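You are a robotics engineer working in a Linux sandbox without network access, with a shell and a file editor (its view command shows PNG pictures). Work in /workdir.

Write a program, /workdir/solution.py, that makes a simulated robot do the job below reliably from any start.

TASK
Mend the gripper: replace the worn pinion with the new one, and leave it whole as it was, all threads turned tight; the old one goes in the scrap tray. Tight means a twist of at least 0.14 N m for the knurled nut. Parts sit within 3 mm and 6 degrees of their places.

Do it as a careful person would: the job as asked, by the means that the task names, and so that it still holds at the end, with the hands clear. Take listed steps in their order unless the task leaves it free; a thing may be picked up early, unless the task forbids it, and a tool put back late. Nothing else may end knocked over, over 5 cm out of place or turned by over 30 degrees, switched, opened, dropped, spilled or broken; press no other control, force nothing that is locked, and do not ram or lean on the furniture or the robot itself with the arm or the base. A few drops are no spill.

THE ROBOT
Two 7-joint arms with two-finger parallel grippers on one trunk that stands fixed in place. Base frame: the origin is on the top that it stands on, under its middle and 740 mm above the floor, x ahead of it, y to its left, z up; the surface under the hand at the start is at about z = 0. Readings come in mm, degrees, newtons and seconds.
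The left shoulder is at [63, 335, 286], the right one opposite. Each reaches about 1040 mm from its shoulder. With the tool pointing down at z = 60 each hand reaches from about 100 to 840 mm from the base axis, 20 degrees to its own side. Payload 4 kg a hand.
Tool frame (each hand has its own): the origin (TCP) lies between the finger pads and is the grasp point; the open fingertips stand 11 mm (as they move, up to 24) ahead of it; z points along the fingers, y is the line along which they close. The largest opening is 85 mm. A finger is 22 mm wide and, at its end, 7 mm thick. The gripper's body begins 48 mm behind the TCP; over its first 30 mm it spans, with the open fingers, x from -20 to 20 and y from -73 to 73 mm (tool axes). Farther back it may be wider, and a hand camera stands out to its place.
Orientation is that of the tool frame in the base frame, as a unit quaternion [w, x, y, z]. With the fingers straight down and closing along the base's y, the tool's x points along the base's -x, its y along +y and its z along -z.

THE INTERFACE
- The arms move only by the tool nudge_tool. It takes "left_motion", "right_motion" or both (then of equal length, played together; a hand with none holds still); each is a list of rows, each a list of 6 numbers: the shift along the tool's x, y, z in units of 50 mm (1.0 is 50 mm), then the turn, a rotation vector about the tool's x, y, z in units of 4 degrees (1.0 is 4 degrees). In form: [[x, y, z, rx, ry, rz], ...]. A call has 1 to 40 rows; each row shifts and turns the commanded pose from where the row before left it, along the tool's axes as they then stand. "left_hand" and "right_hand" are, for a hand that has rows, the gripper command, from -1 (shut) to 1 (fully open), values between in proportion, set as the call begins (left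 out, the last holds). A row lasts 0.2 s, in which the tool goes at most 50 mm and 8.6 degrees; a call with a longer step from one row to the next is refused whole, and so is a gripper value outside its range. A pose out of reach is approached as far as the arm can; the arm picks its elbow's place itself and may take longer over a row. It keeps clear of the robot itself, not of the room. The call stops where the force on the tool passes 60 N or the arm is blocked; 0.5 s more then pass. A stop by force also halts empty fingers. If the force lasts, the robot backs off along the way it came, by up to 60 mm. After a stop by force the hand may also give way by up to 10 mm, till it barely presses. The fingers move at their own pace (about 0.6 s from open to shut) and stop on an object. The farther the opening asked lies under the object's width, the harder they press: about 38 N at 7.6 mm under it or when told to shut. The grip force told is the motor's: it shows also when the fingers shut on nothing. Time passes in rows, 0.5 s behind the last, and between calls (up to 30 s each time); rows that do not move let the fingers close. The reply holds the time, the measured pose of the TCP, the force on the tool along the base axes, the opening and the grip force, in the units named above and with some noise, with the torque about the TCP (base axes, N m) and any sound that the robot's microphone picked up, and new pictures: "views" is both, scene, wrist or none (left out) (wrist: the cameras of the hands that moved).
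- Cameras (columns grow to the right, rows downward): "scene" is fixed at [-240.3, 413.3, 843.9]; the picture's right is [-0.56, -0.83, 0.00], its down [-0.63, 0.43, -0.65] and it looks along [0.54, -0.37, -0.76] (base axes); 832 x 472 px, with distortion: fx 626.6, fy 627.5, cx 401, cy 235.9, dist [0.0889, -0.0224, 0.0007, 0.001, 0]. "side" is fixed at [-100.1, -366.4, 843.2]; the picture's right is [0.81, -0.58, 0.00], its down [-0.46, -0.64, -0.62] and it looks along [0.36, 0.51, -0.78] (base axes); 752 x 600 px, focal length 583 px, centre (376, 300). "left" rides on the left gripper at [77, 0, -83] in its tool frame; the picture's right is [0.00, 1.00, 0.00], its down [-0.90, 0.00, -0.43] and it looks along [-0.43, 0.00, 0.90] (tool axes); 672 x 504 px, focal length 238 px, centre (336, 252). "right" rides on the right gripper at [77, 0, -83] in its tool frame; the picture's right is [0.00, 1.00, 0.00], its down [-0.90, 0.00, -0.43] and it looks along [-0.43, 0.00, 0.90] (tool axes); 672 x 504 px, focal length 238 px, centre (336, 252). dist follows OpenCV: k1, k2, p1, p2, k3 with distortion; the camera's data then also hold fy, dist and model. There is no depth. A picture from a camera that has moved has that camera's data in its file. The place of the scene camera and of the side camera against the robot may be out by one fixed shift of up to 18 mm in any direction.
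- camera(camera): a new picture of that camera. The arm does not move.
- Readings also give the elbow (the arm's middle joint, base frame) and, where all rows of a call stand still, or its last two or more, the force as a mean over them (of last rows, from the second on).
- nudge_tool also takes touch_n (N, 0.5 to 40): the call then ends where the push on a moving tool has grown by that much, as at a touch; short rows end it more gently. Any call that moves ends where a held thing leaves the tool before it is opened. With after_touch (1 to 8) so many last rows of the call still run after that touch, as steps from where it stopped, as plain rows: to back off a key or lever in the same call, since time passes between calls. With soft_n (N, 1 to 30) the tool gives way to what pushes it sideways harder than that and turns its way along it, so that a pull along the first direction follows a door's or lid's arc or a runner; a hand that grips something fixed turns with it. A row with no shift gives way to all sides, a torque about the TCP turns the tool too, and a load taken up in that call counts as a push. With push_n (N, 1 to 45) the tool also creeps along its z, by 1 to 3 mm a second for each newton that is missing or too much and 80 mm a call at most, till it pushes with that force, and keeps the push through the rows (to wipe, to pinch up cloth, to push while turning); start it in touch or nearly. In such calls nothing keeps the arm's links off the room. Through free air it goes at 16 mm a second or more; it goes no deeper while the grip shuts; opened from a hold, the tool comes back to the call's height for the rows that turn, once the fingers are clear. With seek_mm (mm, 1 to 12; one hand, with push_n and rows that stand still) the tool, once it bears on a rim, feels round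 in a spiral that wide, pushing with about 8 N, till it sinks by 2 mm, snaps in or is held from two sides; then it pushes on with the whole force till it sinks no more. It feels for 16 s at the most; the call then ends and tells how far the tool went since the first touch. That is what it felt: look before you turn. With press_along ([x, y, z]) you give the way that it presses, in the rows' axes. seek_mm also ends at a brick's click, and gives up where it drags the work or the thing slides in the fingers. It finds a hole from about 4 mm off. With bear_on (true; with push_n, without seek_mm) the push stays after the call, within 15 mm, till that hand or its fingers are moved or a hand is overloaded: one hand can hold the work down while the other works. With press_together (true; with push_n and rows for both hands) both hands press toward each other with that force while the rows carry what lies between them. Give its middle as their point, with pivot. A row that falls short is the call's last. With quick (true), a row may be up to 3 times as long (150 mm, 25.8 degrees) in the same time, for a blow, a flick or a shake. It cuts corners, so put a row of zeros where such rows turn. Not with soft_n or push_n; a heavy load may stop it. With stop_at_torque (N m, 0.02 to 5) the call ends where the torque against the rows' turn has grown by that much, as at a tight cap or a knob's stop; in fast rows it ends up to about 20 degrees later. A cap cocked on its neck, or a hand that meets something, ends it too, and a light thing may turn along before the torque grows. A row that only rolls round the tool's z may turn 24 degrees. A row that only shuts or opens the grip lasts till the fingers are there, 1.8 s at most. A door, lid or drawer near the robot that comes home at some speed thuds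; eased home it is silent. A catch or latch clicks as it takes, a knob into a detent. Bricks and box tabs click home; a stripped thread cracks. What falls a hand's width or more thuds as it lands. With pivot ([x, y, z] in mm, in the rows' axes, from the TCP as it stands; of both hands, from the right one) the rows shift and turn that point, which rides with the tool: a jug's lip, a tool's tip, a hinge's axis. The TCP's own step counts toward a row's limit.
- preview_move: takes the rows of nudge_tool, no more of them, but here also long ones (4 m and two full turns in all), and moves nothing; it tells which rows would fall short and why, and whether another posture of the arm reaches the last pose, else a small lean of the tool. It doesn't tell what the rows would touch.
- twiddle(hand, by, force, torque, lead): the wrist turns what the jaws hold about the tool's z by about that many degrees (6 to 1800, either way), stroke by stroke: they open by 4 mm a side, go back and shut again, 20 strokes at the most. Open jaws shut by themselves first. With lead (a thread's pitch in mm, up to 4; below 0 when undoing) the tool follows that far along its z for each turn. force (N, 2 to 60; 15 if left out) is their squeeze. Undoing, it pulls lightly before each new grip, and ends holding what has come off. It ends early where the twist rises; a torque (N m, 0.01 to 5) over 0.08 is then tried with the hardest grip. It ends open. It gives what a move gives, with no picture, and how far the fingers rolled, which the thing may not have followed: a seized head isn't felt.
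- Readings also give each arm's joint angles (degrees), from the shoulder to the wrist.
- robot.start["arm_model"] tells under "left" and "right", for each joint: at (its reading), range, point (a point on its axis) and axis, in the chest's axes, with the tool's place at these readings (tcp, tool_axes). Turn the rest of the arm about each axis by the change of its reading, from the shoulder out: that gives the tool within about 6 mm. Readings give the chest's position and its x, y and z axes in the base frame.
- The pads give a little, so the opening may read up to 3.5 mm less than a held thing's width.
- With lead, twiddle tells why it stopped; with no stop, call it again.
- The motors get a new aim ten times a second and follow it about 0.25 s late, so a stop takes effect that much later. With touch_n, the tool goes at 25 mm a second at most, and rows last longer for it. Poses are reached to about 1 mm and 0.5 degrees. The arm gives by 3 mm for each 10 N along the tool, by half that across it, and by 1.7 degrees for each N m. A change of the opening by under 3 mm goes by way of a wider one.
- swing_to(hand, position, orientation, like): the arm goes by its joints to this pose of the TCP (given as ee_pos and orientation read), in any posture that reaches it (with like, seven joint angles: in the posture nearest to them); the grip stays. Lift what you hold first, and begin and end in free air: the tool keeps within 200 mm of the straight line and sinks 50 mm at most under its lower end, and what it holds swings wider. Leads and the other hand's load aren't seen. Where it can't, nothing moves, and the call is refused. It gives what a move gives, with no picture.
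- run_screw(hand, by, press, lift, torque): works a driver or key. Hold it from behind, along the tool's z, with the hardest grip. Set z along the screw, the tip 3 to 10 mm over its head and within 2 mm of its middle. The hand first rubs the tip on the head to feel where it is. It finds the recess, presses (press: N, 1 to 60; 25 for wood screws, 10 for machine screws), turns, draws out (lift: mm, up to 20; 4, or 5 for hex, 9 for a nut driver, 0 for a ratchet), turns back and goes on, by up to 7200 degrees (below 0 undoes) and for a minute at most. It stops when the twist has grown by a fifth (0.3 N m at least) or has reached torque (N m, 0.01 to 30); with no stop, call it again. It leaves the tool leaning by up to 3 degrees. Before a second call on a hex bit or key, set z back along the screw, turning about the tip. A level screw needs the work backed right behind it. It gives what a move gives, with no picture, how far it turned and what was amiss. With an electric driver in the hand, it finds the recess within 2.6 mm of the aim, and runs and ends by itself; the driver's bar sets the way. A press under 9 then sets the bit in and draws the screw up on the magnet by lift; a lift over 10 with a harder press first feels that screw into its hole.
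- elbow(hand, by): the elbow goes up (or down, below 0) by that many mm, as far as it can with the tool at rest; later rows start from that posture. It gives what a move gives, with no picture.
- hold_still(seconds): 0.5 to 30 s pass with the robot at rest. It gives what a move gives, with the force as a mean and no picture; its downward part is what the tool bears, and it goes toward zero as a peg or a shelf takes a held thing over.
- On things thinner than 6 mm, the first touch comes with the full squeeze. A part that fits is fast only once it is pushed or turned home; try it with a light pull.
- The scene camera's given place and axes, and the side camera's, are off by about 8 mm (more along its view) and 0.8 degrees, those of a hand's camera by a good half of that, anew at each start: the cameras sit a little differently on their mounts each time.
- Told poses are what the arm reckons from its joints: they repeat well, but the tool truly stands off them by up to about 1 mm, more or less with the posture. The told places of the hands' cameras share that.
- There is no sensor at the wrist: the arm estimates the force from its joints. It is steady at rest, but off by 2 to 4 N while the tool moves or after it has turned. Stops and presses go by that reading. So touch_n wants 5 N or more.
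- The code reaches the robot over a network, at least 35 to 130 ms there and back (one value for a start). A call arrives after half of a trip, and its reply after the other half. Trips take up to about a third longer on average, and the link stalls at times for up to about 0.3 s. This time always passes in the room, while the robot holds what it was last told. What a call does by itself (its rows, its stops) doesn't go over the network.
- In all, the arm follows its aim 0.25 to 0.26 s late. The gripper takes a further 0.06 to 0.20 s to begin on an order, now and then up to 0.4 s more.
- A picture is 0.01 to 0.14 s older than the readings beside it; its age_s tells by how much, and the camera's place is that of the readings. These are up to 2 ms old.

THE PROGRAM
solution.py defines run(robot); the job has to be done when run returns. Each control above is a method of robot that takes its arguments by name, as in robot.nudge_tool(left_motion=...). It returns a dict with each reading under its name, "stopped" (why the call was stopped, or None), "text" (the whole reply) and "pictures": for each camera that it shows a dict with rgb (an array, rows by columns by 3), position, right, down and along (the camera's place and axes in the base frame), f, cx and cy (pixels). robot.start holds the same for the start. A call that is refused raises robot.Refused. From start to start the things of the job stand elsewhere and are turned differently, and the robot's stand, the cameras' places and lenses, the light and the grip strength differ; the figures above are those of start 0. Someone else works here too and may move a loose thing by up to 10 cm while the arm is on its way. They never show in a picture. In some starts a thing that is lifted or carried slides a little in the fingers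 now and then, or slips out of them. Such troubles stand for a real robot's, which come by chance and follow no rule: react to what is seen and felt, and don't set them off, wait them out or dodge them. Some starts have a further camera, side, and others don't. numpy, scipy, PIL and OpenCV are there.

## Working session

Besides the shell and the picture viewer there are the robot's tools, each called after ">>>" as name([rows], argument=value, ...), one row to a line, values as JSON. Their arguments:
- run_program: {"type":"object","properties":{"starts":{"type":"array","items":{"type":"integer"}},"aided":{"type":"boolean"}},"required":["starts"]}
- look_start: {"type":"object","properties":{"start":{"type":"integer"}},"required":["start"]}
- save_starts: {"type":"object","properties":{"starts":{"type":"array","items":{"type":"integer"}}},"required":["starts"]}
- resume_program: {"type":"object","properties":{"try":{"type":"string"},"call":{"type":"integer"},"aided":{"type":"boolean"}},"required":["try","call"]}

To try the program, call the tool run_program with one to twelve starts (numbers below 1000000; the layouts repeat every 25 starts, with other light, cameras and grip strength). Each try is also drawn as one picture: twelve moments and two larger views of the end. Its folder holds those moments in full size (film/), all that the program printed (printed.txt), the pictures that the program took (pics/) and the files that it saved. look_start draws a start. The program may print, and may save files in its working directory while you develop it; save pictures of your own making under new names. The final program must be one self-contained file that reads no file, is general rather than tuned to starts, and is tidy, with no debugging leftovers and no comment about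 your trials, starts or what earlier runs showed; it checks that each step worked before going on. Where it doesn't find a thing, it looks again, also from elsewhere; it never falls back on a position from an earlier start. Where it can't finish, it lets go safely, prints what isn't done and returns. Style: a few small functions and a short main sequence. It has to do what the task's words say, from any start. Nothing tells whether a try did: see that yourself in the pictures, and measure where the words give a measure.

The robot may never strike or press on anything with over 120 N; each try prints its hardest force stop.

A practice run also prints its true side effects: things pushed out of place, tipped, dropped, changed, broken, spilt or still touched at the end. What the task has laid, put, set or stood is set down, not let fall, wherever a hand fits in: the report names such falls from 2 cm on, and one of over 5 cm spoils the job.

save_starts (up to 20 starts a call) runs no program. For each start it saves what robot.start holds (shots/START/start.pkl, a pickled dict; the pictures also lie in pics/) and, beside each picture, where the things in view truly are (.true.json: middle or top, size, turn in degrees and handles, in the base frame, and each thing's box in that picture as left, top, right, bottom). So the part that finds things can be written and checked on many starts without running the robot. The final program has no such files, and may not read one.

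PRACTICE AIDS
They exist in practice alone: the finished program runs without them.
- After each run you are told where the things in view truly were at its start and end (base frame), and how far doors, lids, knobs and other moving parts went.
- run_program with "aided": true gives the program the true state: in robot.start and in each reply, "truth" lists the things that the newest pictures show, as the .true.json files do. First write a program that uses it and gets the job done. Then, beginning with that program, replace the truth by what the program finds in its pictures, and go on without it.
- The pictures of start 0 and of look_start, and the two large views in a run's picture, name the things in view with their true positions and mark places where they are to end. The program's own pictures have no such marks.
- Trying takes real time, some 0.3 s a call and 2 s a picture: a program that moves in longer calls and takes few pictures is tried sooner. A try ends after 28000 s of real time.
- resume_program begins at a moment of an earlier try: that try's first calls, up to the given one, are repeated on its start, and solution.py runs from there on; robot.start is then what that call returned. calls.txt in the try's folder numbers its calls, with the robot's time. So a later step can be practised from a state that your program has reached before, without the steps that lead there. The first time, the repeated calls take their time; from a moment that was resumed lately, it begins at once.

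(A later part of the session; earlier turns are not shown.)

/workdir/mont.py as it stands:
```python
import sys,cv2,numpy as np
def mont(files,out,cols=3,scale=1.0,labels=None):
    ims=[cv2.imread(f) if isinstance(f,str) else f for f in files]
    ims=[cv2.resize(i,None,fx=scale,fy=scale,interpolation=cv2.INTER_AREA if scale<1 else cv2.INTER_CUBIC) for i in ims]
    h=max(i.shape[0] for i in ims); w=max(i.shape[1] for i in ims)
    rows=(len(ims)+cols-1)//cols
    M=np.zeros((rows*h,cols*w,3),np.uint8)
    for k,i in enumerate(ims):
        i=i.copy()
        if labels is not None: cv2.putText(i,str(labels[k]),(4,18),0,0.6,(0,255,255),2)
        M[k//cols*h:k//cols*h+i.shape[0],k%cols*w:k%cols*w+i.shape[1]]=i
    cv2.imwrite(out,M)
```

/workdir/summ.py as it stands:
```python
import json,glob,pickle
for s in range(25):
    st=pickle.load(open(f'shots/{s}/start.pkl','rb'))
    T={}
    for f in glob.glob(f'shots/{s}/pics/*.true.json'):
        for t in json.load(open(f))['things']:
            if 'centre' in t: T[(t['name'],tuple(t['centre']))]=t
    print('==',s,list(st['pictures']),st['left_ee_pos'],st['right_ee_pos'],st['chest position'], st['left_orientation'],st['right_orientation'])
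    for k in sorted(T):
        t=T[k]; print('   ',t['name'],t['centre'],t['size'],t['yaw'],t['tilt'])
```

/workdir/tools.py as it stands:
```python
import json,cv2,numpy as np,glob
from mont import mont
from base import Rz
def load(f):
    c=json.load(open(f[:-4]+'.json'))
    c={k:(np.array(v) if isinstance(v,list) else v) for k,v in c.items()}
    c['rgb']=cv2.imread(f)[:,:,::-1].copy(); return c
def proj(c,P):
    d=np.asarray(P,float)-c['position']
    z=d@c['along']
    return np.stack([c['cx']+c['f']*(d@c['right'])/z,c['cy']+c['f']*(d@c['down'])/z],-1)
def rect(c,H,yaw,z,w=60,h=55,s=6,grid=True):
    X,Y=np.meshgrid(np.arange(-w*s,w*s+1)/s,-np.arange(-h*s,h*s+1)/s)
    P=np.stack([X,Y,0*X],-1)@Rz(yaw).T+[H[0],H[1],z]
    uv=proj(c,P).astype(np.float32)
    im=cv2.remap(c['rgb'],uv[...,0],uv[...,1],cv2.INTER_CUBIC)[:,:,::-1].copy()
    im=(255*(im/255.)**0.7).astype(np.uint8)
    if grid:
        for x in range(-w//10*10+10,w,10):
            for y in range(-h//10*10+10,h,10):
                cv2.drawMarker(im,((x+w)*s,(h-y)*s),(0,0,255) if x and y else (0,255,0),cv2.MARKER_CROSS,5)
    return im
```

```bash
cd /workdir; python -c "
import pickle,numpy as np
for s in (0,7):
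    st=pickle.load(open(f'shots/{s}/start.pkl','rb'))
    print(st.keys())
    for side in ('left','right'):
        print(side,st['arm_model'][side])
"; python summ.py | grep -E '==|housing|  pinion|scrap|dish|leaflet' | cut -c1-150 | sed -e 's/\.0\b//g' | awk '/==/{printf "\n%s", $0; next}{printf " |%s", $0}' | sed -e "s/ \+/ /g" -e "s/\[0, -0.001, 1, 0\]//g" | cut -c1-420 | head -8
```

```text
dict_keys(['stopped', 'text', 'clock', 'left_ee_pos', 'left_orientation', 'left_force', 'left_moment', 'left_finger_gap', 'left_finger_force', 'left_joint angles', 'left_elbow', 'right_ee_pos', 'right_orientation', 'right_force', 'right_moment', 'right_finger_gap', 'right_finger_force', 'right_joint angles', 'right_elbow', 'chest position', 'chest axes', 'pictures', 'arm_model'])
left {'at': [30.97, 29.84, 69.48, 84.85, -27.91, 84.46, -141.43], 'range': [[-175.0, 175.0], [-126.0, 126.0], [-175.0, 175.0], [2.0, 145.0], [-175.0, 175.0], [-117.0, 117.0], [-175.0, 175.0]], 'point': [[60.0, 330.0, -128.3], [62.8, 334.6, 0.0], [155.8, 286.2, 182.5], [248.9, 227.8, 362.0], [414.3, 352.6, 339.1], [496.8, 418.3, 329.0], [497.0, 418.2, 161.5]], 'axis': [[0.0, 0.0, -1.0], [0.5146, 0.8574, 0.0], [0.4266, -0.2561, 0.8674], [-0.5162, 0.7186, 0.466], [0.7779, 0.621, -0.0957], [-0.6239, 0.7815, 0.0001], [0.0005, 0.0005, -1.0]], 'slides': [False, False, False, False, False, False, False], 'tcp': [497.1, 418.3, 19.5], 'tool_axes': [[-1.0, -0.0005, -0.0005], [-0.0005, 1.0, 0.0005], [0.0005, 0.0005, -1.0]]}
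right {'at': [36.24, 16.31, -8.3, 83.4, 2.36, 80.47, 135.43], 'range': [[-175.0, 175.0], [-126.0, 126.0], [-175.0, 175.0], [2.0, 145.0], [-175.0, 175.0], [-117.0, 117.0], [-175.0, 175.0]], 'point': [[60.0, -330.0, -128.3], [63.2, -334.3, 0.0], [114.6, -304.5, 201.9], [157.8, -265.0, 404.1], [299.7, -116.1, 369.8], [374.0, -42.7, 352.3], [373.8, -42.6, 184.8]], 'axis': [[0.0, 0.0, 1.0], [-0.5912, 0.8066, 0.0], [-0.2266, -0.1661, -0.9597], [-0.6967, 0.7162, 0.0406], [-0.7022, -0.6925, 0.1658], [-0.7022, 0.712, 0.0], [0.0002, 0.0001, 1.0]], 'slides': [False, False, False, False, False, False, False], 'tcp': [373.8, -42.6, 42.8], 'tool_axes': [[-1.0, -0.0006, 0.0002], [-0.0006, 1.0, -0.0001], [-0.0002, -0.0001, -1.0]]}
dict_keys(['stopped', 'text', 'clock', 'left_ee_pos', 'left_orientation', 'left_force', 'left_moment', 'left_finger_gap', 'left_finger_force', 'left_joint angles', 'left_elbow', 'right_ee_pos', 'right_orientation', 'right_force', 'right_moment', 'right_finger_gap', 'right_finger_force', 'right_joint angles', 'right_elbow', 'chest position', 'chest axes', 'pictures', 'arm_model'])
left {'at': [36.67, 33.03, -11.81, 51.59, 6.41, 95.93, 134.05], 'range': [[-175.0, 175.0], [-126.0, 126.0], [-175.0, 175.0], [2.0, 145.0], [-175.0, 175.0], [-117.0, 117.0], [-175.0, 175.0]], 'point': [[60.0, 330.0, -128.3], [63.2, 334.3, 0.0], [159.0, 271.0, 176.4], [246.4, 198.1, 353.5], [385.9, 44.8, 375.7], [459.1, -31.0, 386.6], [458.8, -31.2, 219.1]], 'axis': [[0.0, 0.0, -1.0], [0.5972, 0.8021, 0.0], [0.4372, -0.3255, 0.8384], [0.7221, 0.6827, -0.1115], [0.6917, -0.7148, 0.103], [0.7187, 0.6954, -0.0004], [-0.0005, -0.0001, -1.0]], 'slides': [False, False, False, False, False, False, False], 'tcp': [458.8, -31.2, 77.1], 'tool_axes': [[-1.0, 0.0, 0.0005], [0.0, 1.0, -0.0001], [-0.0005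, -0.0001, -1.0]]}
right {'at': [1.16, 23.13, 43.93, 74.9, -15.83, 88.09, -139.12], 'range': [[-175.0, 175.0], [-126.0, 126.0], [-175.0, 175.0], [2.0, 145.0], [-175.0, 175.0], [-117.0, 117.0], [-175.0, 175.0]], 'point': [[60.0, -330.0, -128.3], [60.1, -335.4, 0.0], [142.9, -340.1, 193.5], [229.5, -333.7, 385.2], [390.8, -465.5, 376.5], [470.9, -534.8, 372.9], [471.0, -534.6, 205.5]], 'axis': [[0.0, 0.0, 1.0], [-0.0202, 0.9998, 0.0], [-0.3928, -0.0079, -0.9196], [0.6234, 0.7329, -0.2726], [-0.7551, 0.6548, 0.0336], [0.6552, 0.7555, 0.0001], [0.0001, -0.0002, 1.0]], 'slides': [False, False, False, False, False, False, False], 'tcp': [471.0, -534.6, 63.4], 'tool_axes': [[-1.0, 0.001, 0.0001], [0.001, 1.0, 0.0002], [-0.0001, 0.0002, -1.0]]}

== 0 ['scene', 'right', 'left', 'side'] [496.7, 418.5, 305.3] [373.8, -42.3, 328.4] [0.1, -0.1, 285.8]   | gripper housing [216, 82, 34] [170, 110, 67] -49 0 | leaflet [466, 99, 133] [420, 193, 265] -80 0 | pinion [31, 81, 11] [28, 28, 22] 100 0 | scrap tray [200, -170, 8] [130, 100, 16] -90 0 | spares dish [200, 320, 8] [130, 100, 16] -90 0
== 1 ['scene', 'right', 'left', 'side'] [459, 359.8, 314.3] [374.2, -38.6, 289.9] [0, 0, 285.8]  [0, 0, 1, 0] | gripper housing [162, 69, 34] [170, 110, 67] -97 0 | leaflet [430, 1, 133] [420, 193, 265] -89 0 | pinion [284, 13, 11] [28, 28, 22] 133 0 | scrap tray [200, -170, 8] [130, 100, 16] -90 0 | spares dish [200, 320, 8] [130, 100, 16] -90 0
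== 2 ['scene', 'right', 'left', 'side'] [463.1, 284.5, 269.1] [369.3, -71.6, 359] [0, 0.1, 285.8] [0, 0, 1, 0] [0, 0, 1, 0] | gripper housing [245, 78, 34] [170, 110, 67] -99 0 | leaflet [459, 138, 133] [420, 193, 265] -89 0 | pinion [103, 35, 11] [28, 28, 22] 48 0 | scrap tray [200, -170, 8] [130, 100, 16] -90 0 | spares dish [200, 320, 8] [130, 100, 16] -90 0
== 3 ['scene', 'right', 'left', 'side'] [440.5, 318.9, 325.8] [452.9, -79.2, 288.9] [0.1, 0, 285.8] [0.001, -0.001, 1, 0] [0, 0, 1, 0] | gripper housing [170, 81, 34] [170, 110, 67] -66 0 | leaflet [431, 104, 133] [420, 193, 265] -84 0 | pinion [211, 454, 11] [28, 28, 22] -27 0 | scrap tray [200, -170, 8] [130, 100, 16] -90 0 | spares dish [200, 320, 8] [130, 100, 16] -90 0
== 4 ['scene', 'right', 'left', 'side'] [420.2, 184.5, 306.2] [430.6, -163.6, 268.5] [-0.1, 0.2, 285.9] [-0.001, 0.001, 1, 0] [0.001, 0, 1, -0 | gripper housing [238, 39, 34] [170, 110, 67] -74 0 | leaflet [464, 52, 133] [420, 193, 265] -94 0 | pinion [124, 96, 11] [28, 28, 22] 12 0 | scrap tray [200, -170, 8] [130, 100, 16] -90 0 | spares dish [200, 320, 8] [130, 100, 16] -90 0
== 5 ['scene', 'right', 'left', 'side'] [504.6, 369.4, 332] [374.8, -31.5, 339.5] [0, 0.1, 285.7] [0, 0, 1, 0] [0.001, 0, 1, 0] | gripper housing [156, 67, 34] [170, 110, 67] -101 0 | leaflet [435, 100, 133] [420, 193, 265] -90 0 | pinion [201, 208, 11] [28, 28, 22] 6 0 | scrap tray [200, -170, 8] [130, 100, 16] -90 0
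== 6 ['scene', 'right', 'left', 'side'] [403.3, 220.6, 362.3] [360.8, -104, 356.1] [-0.1, -0.1, 285.8] [0, 0.001, 1, 0] [0, 0, 1, 0] | gripper housing [225, 49, 34] [170, 110, 67] -66 0 | leaflet [474, 37, 133] [420, 193, 265] -98 0 | pinion [57, 242, 11] [28, 28, 22] 130 0 | scrap tray [200, -170, 8] [130, 100, 16] -90 0 | spares dish [200, 320, 8] [130, 100, 16] -90 0
```

View /workdir/runs/009_start7/film.png

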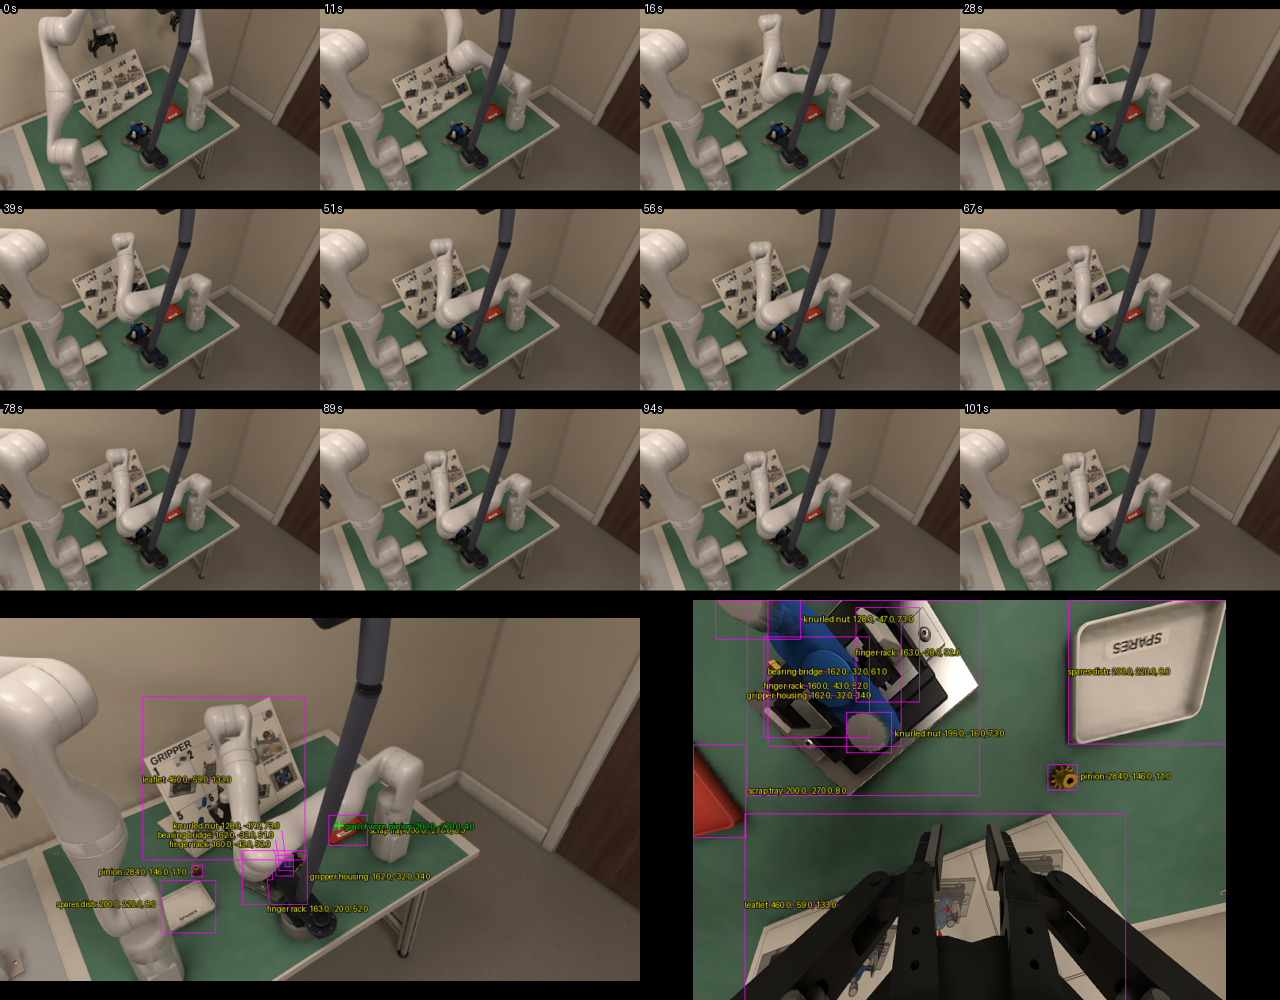

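```bash
cd /workdir; python -c "
import pickle,numpy as np
from mont import mont
ims=[];lab=[]
for s in (12,15):
    log=pickle.load(open(f'runs/009_start{s}/log.pkl','rb'))
    for tag,side,r in log[:8]:
        if tag in ('C3','C0'): continue
        ims.append(r['pictures'][side]['rgb'][:,:,::-1]); lab.append(f'{s} {tag}')
mont(ims,'v/a.png',3,0.8,lab)
"; grep -n -i -E "left the|leaves|slip|thud|sound" runs/008_start0/printed.txt | cut -c1-300 | head; head -c 600 runs/008_start0/calls.txt
```

```text
76:go [200 -50 125] | 299.3 115 [199.9, -50.0, 125.0] y-84.2 [-0.5 -0. ] F [-0.6, -0.4, -0.9] g 17.2 0.1 stopped in row 3 (right hand): the held thing left the tool; the commanded pose is now the measured one
1 1.8 s nudge_tool
2 5.7 s nudge_tool
3 8.0 s nudge_tool
4 9.5 s nudge_tool
5 10.5 s nudge_tool
6 14.9 s nudge_tool
7 16.9 s nudge_tool
8 21.6 s nudge_tool
9 22.6 s nudge_tool
10 27.0 s nudge_tool
11 28.2 s nudge_tool
12 32.8 s nudge_tool
13 33.8 s nudge_tool
14 38.2 s nudge_tool
15 39.4 s nudge_tool
16 43.9 s nudge_tool
17 45.1 s nudge_tool
18 49.5 s nudge_tool
19 50.8 s nudge_tool
20 55.3 s nudge_tool
21 56.3 s nudge_tool
22 60.7 s nudge_tool
23 61.8 s nudge_tool
24 66.4 s nudge_tool
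25 67.6 s nudge_tool
26 72.1 s nudge_tool
27 73.1 s nudge_tool
28 73.9 s nudge_tool
29 74.9 s nudge_tool
30 7
```

View /workdir/v/a.png

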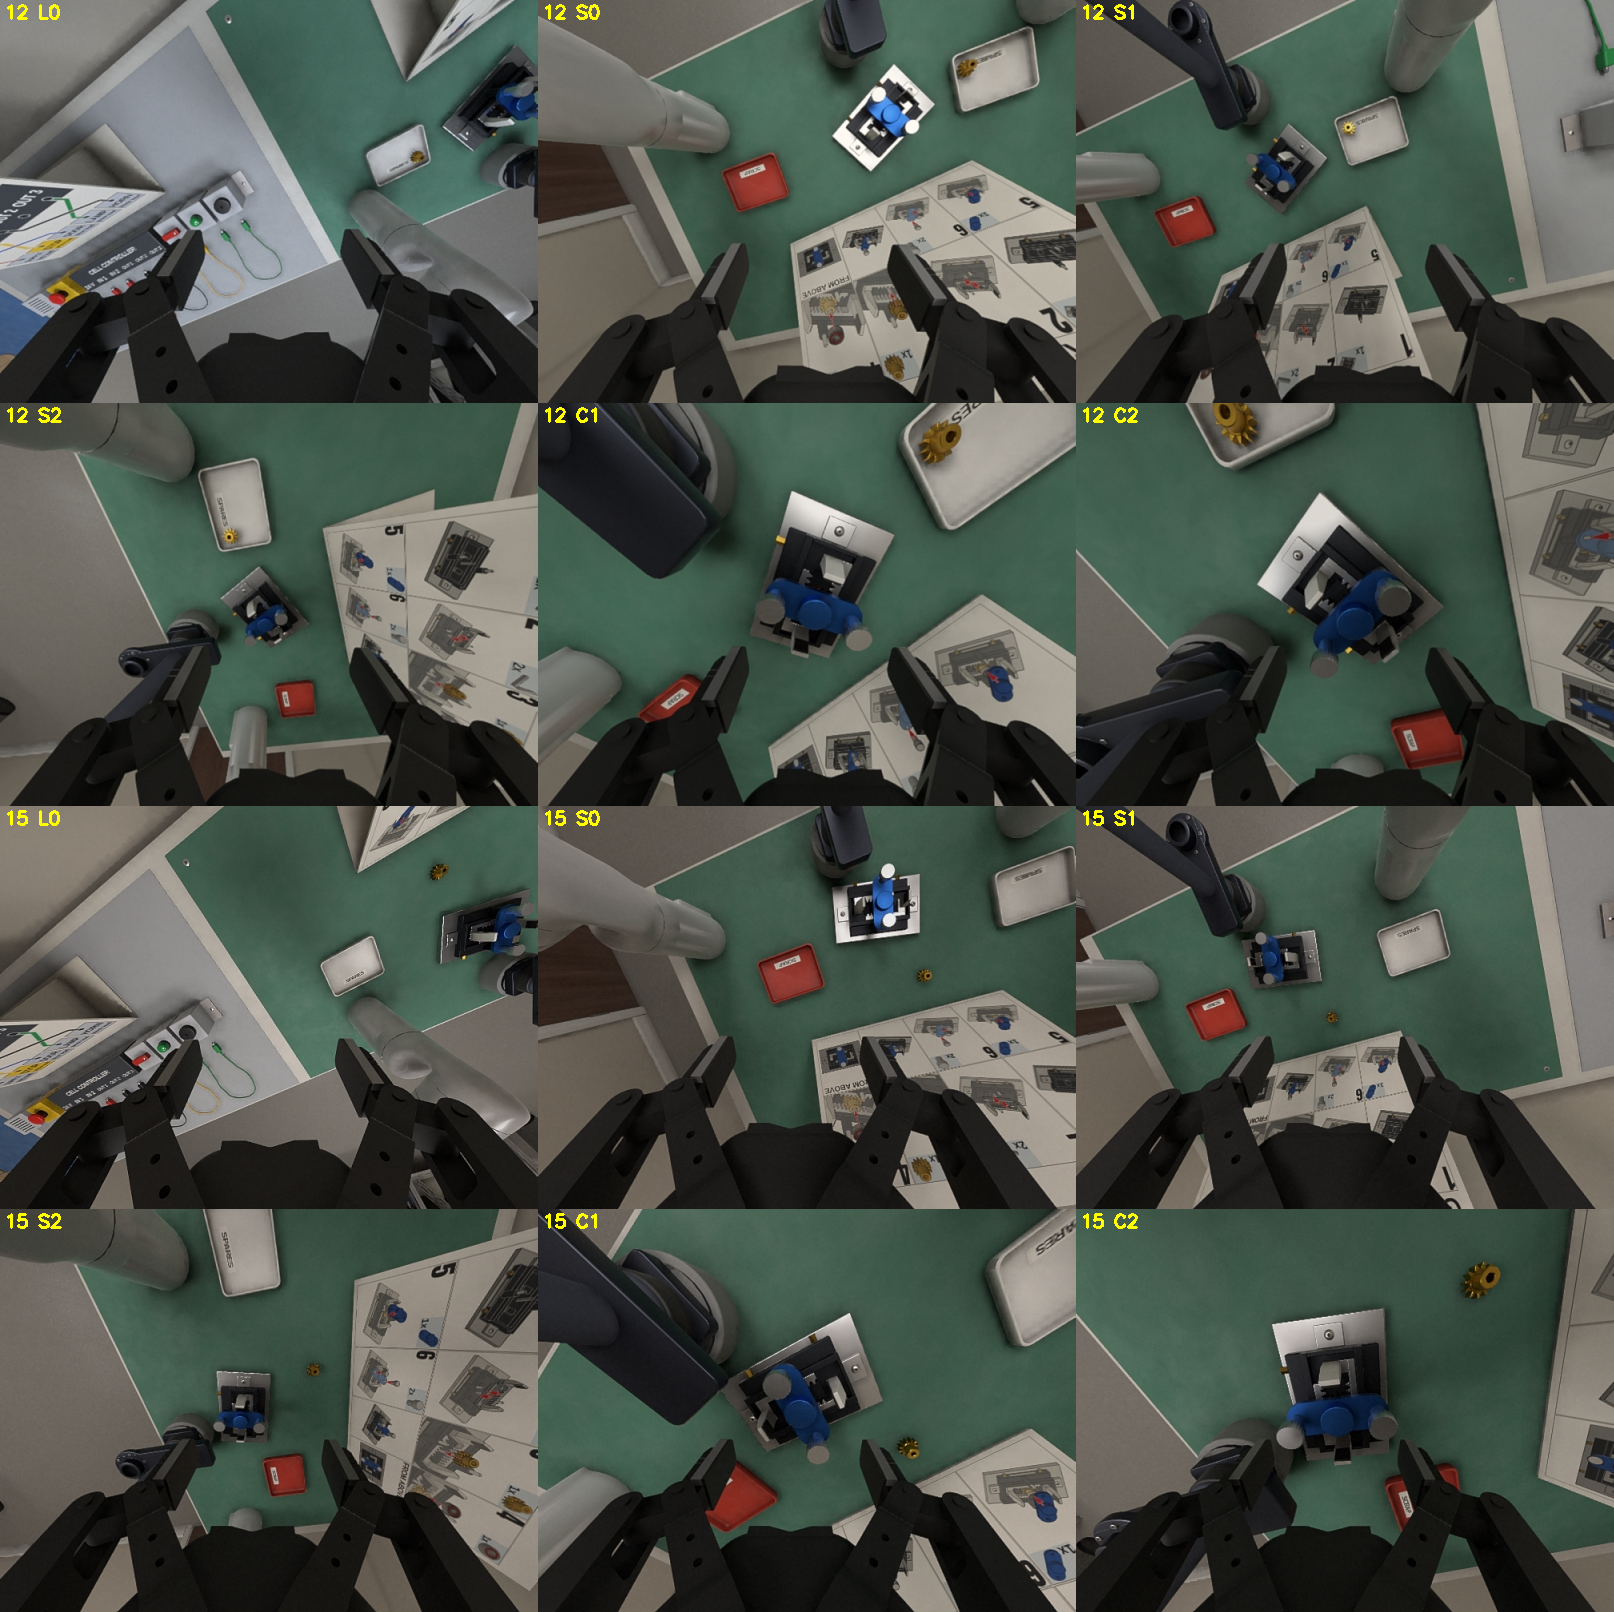

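```bash
cd /workdir; ls runs/007_start0/pics/*.png runs/008_start0/pics/*.png runs/006_start0/pics/*.png| xargs -n1 basename | tr '\n' ' '; python -c "
import pickle,numpy as np,cv2
from mont import mont
from tools import proj
ims=[];lab=[]
for s in (6,12,15):
    log=pickle.load(open(f'runs/009_start{s}/log.pkl','rb'))
    for tag,side,r in log[:9]:
        if tag not in ('C1','C2','C3','P'): continue
        c={k:(np.array(v) if isinstance(v,list) else v) for k,v in r['pictures'][side].items()}
        nm='pinion' if tag=='P' else 'bearing bridge'
        t=[t for t in r['truth'] if t['name']==nm][0]
        u,v=proj(c,t['centre']).astype(int)
        w=90 if tag!='P' else 30
        im=cv2.getRectSubPix(c['rgb'][:,:,::-1].copy(),(2*w,2*w),(float(u),float(v)))
        ims.append(cv2.resize(im,(396,396),interpolation=cv2.INTER_CUBIC)); lab.append(f'{s} {tag}')
mont(ims,'v/a.png',4,1,lab)
"
```

```text
000_left.png 000_right.png 000_scene.png 000_side.png 005_right.png 057_right.png 062_right.png 067_right.png 112_right.png 117_right.png 119_right.png 120_right.png 122_right.png 125_right.png 129_right.png 131_right.png 133_right.png 134_right.png 135_right.png 132_right.png 134_right.png 136_right.png 141_right.png 143_right.png 144_right.png 145_right.png 146_right.png 148_right.png 150_right.png 152_right.png 156_right.png 160_right.png 161_right.png 162_right.png 163_right.png 165_right.png 167_right.png 172_right.png 175_right.png 176_right.png 177_right.png 122_right.png 126_right.png 133_right.png 135_right.png 140_right.png 146_right.png 148_right.png 153_right.png 159_right.png 160_right.png 171_right.png 175_right.png 177_right.png 178_right.png 181_right.png 183_right.png 187_right.png 189_right.png 190_right.png 193_right.png 195_right.png 199_right.png 201_right.png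 202_right.png 205_right.png 207_right.png 211_right.png 215_right.png 216_right.png 221_right.png 228_right.png 245_right.png 248_right.png 
```

View /workdir/v/a.png

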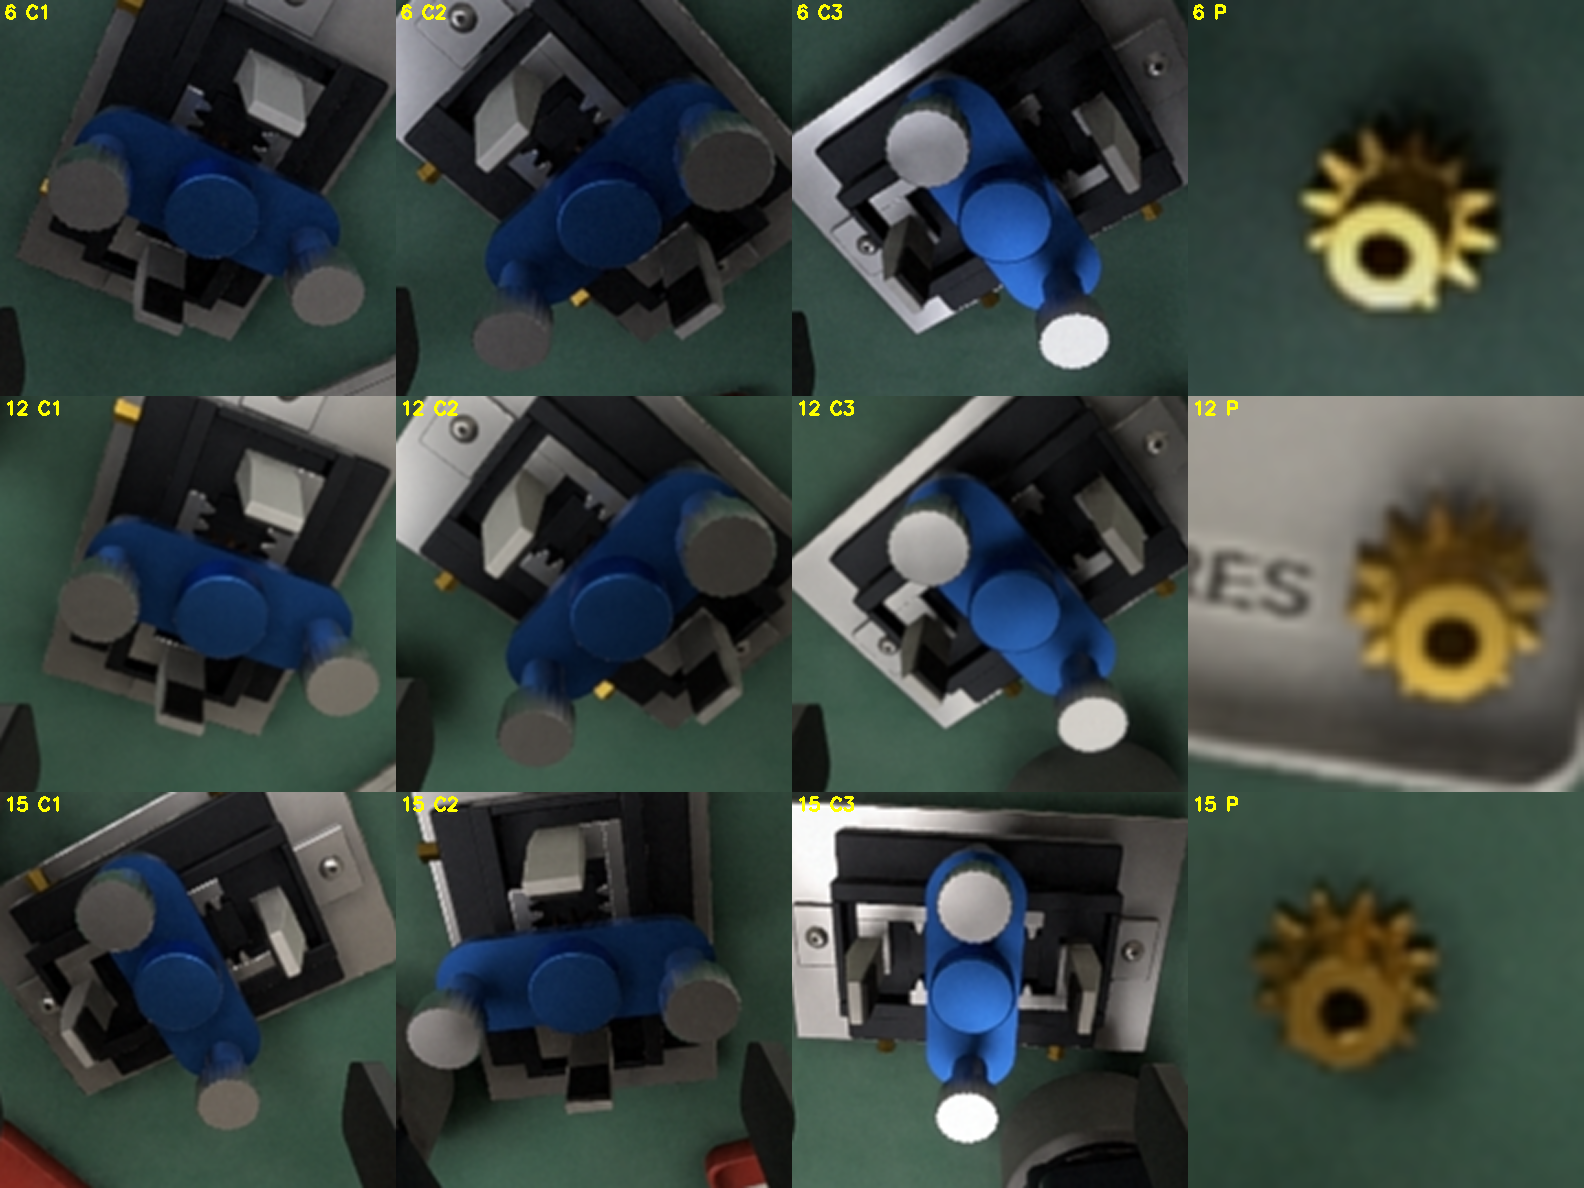

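```bash
cd /workdir; python -c "
from mont import mont
fs=['007_start0/pics/%s_right.png'%n for n in ('134','145','161','177')]+['008_start0/pics/%s_right.png'%n for n in ('171','177','183','187','190','195','202','211')]
import cv2
ims=[cv2.imread('runs/'+f)[40:400,120:550] for f in fs]
mont(ims,'v/a.png',4,1.0,[f[:3]+f[15:19] for f in fs])
"
```

```text
(no output)
```

View /workdir/v/a.png

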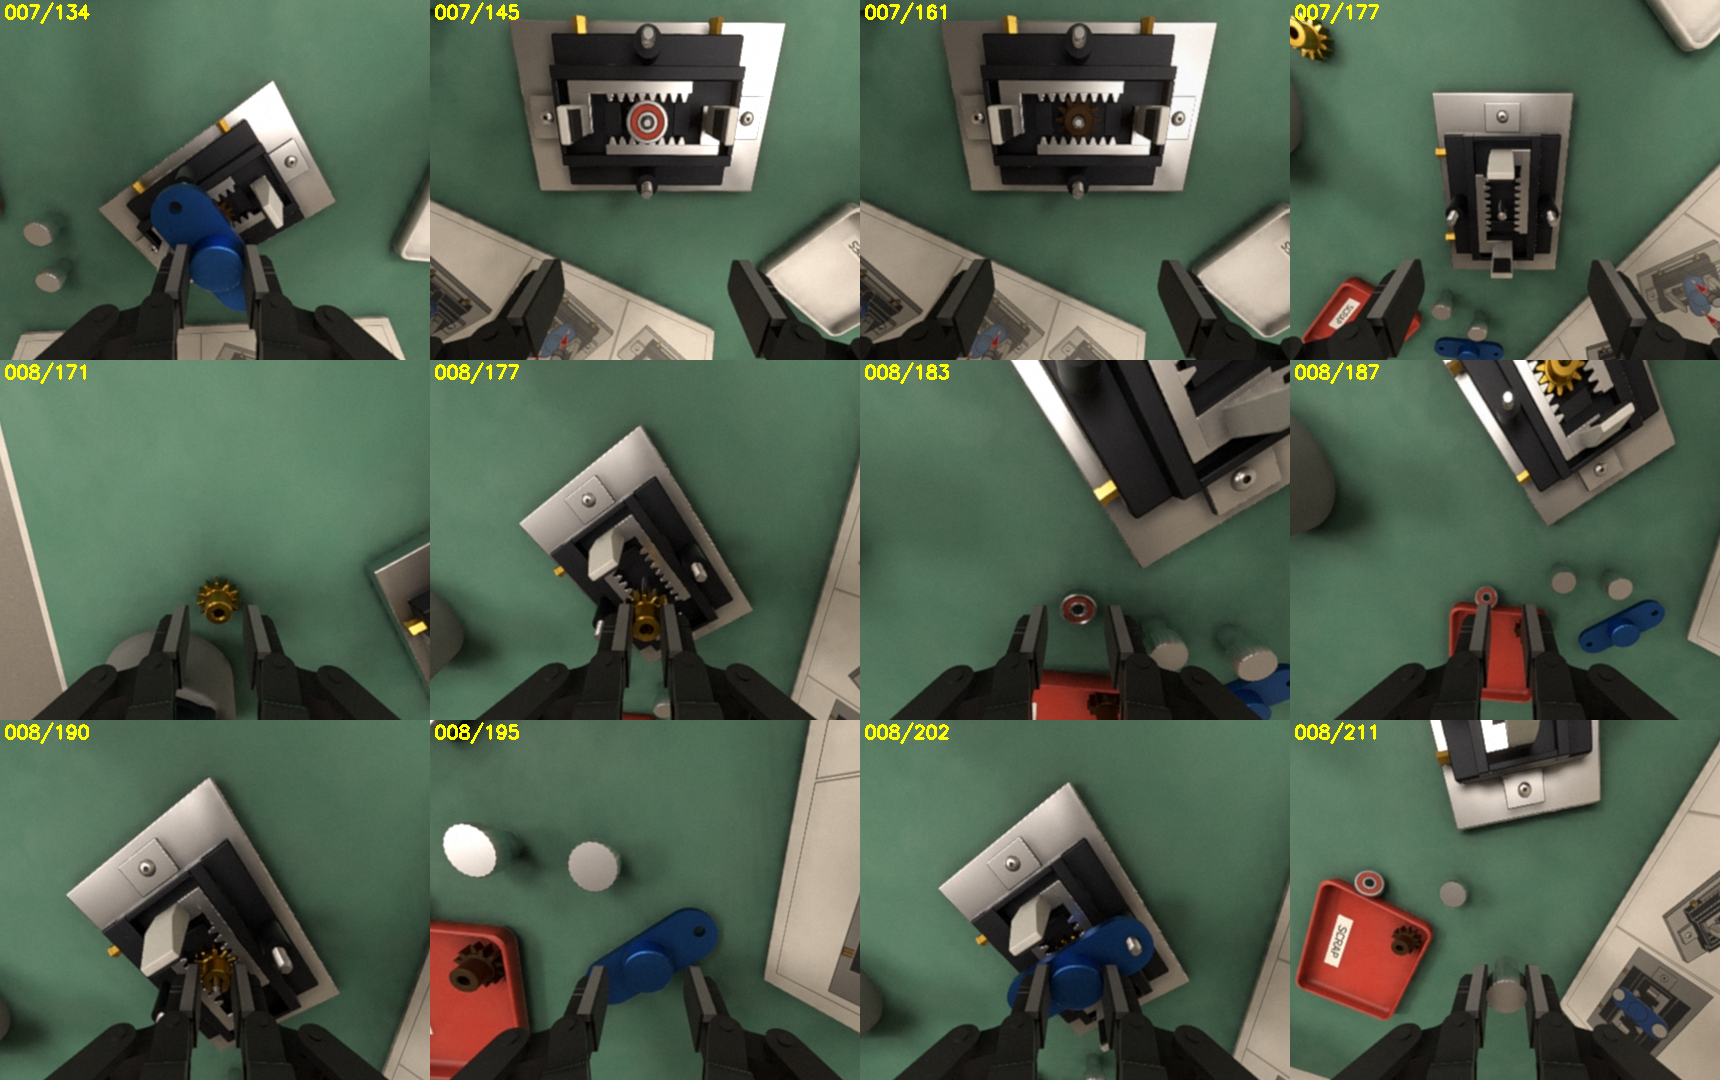

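```bash
cd /workdir; python -c "
from tools import *
import pickle
for s in range(25):
    st=pickle.load(open(f'shots/{s}/start.pkl','rb'))
    print(s,st['left_ee_pos'],st['right_ee_pos'],[round(st['pictures'][k]['f'],1) for k in ('left','right')],set(st['pictures']['right'])-{'rgb','position','right','down','along','f','cx','cy'},st['left_finger_gap'],st['right_orientation'][2])
H=(216.3,82.2)
L=lambda r,n: load(f'runs/{r}_start0/pics/{n}_right.png')
ims=[rect(L('007','145'),H,-49,56,w=20,h=20,s=13),rect(L('007','161'),H,-49,48,w=20,h=20,s=13),rect(L('007','161'),H,-49,36,w=20,h=20,s=13)]
ims2=[rect(L('007',n),H,-49,z,w=40,h=55,s=6.5) for n,z in (('132',58),('176',36),('177',36))] if 0 else []
log=pickle.load(open('runs/009_start15/log.pkl','rb'))
for tag,side,r in log:
    if tag in ('C0','C3','C2'):
        c={k:(np.array(v) if isinstance(v,list) else v) for k,v in r['pictures'][side].items()}
        t=[t for t in r['truth'] if t['name']=='gripper housing'][0]
        ims.append(rect(c,t['centre'],t['yaw']+90,58,w=52,h=52,s=5))
mont(ims,'v/a.png',3)
" 2>&1 | cut -c1-130
```

```text
0 [496.7, 418.5, 305.3] [373.8, -42.3, 328.4] [237.8, 237.8] {'age_s'} 85.2 1.0
1 [459.0, 359.8, 314.3] [374.2, -38.6, 289.9] [237.8, 237.8] {'age_s'} 85.2 1.0
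2 [463.1, 284.5, 269.1] [369.3, -71.6, 359.0] [237.8, 237.8] {'age_s'} 85.2 1.0
3 [440.5, 318.9, 325.8] [452.9, -79.2, 288.9] [237.8, 237.8] {'age_s'} 85.3 1.0
4 [420.2, 184.5, 306.2] [430.6, -163.6, 268.5] [237.8, 237.8] {'age_s'} 85.1 1.0
5 [504.6, 369.4, 332.0] [374.8, -31.5, 339.5] [237.8, 237.8] {'age_s'} 85.1 1.0
6 [403.3, 220.6, 362.3] [360.8, -104.0, 356.1] [237.8, 237.8] {'age_s'} 85.1 1.0
7 [458.7, -31.2, 362.8] [471.0, -534.5, 349.3] [237.8, 237.8] {'age_s'} 85.1 1.0
8 [431.6, 330.6, 363.1] [433.6, -152.8, 281.1] [237.8, 237.8] {'age_s'} 85.1 1.0
9 [407.1, 214.1, 347.2] [414.2, -199.9, 350.6] [237.8, 237.8] {'age_s'} 85.1 1.0
10 [498.5, 380.1, 304.3] [443.2, -122.3, 284.7] [237.8, 237.8] {'age_s'} 85.3 1.0
11 [443.5, 122.4, 299.7] [452.0, -375.3, 281.2] [237.8, 237.8] {'age_s'} 85.2 1.0
12 [436.4, 144.9, 292.1] [457.7, -292.7, 319.1] [237.8, 237.8] {'age_s'} 85.3 1.0
13 [419.8, 345.9, 346.5] [372.8, -45.0, 320.8] [237.8, 237.8] {'age_s'} 85.1 1.0
14 [416.5, 194.9, 313.9] [362.8, -97.7, 354.0] [237.8, 237.8] {'age_s'} 85.2 1.0
15 [417.1, 192.7, 320.5] [450.3, -92.1, 280.8] [237.8, 237.8] {'age_s'} 85.3 1.0
16 [546.0, 385.2, 273.3] [446.3, -112.5, 291.1] [237.8, 237.8] {'age_s'} 85.0 1.0
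17 [442.9, 315.4, 354.3] [374.7, -32.7, 356.1] [237.8, 237.8] {'age_s'} 85.1 1.0
18 [459.4, 464.5, 280.8] [374.8, -35.5, 276.3] [237.8, 237.8] {'age_s'} 85.1 1.0
19 [429.7, 332.7, 326.6] [376.0, -15.5, 298.3] [237.8, 237.8] {'age_s'} 85.1 1.0
20 [396.2, 233.6, 348.4] [429.2, -165.2, 278.9] [237.8, 237.8] {'age_s'} 85.1 1.0
21 [395.2, 442.2, 325.4] [375.4, 21.0, 359.2] [237.8, 237.8] {'age_s'} 85.2 1.0
22 [470.0, 272.4, 322.1] [372.4, -48.4, 325.8] [237.8, 237.8] {'age_s'} 85.1 1.0
23 [448.5, 398.4, 356.1] [376.1, -11.7, 345.4] [237.8, 237.8] {'age_s'} 85.2 1.0
24 [520.0, 350.2, 297.3] [445.6, -113.6, 253.5] [237.8, 237.8] {'age_s'} 85.2 1.0
```

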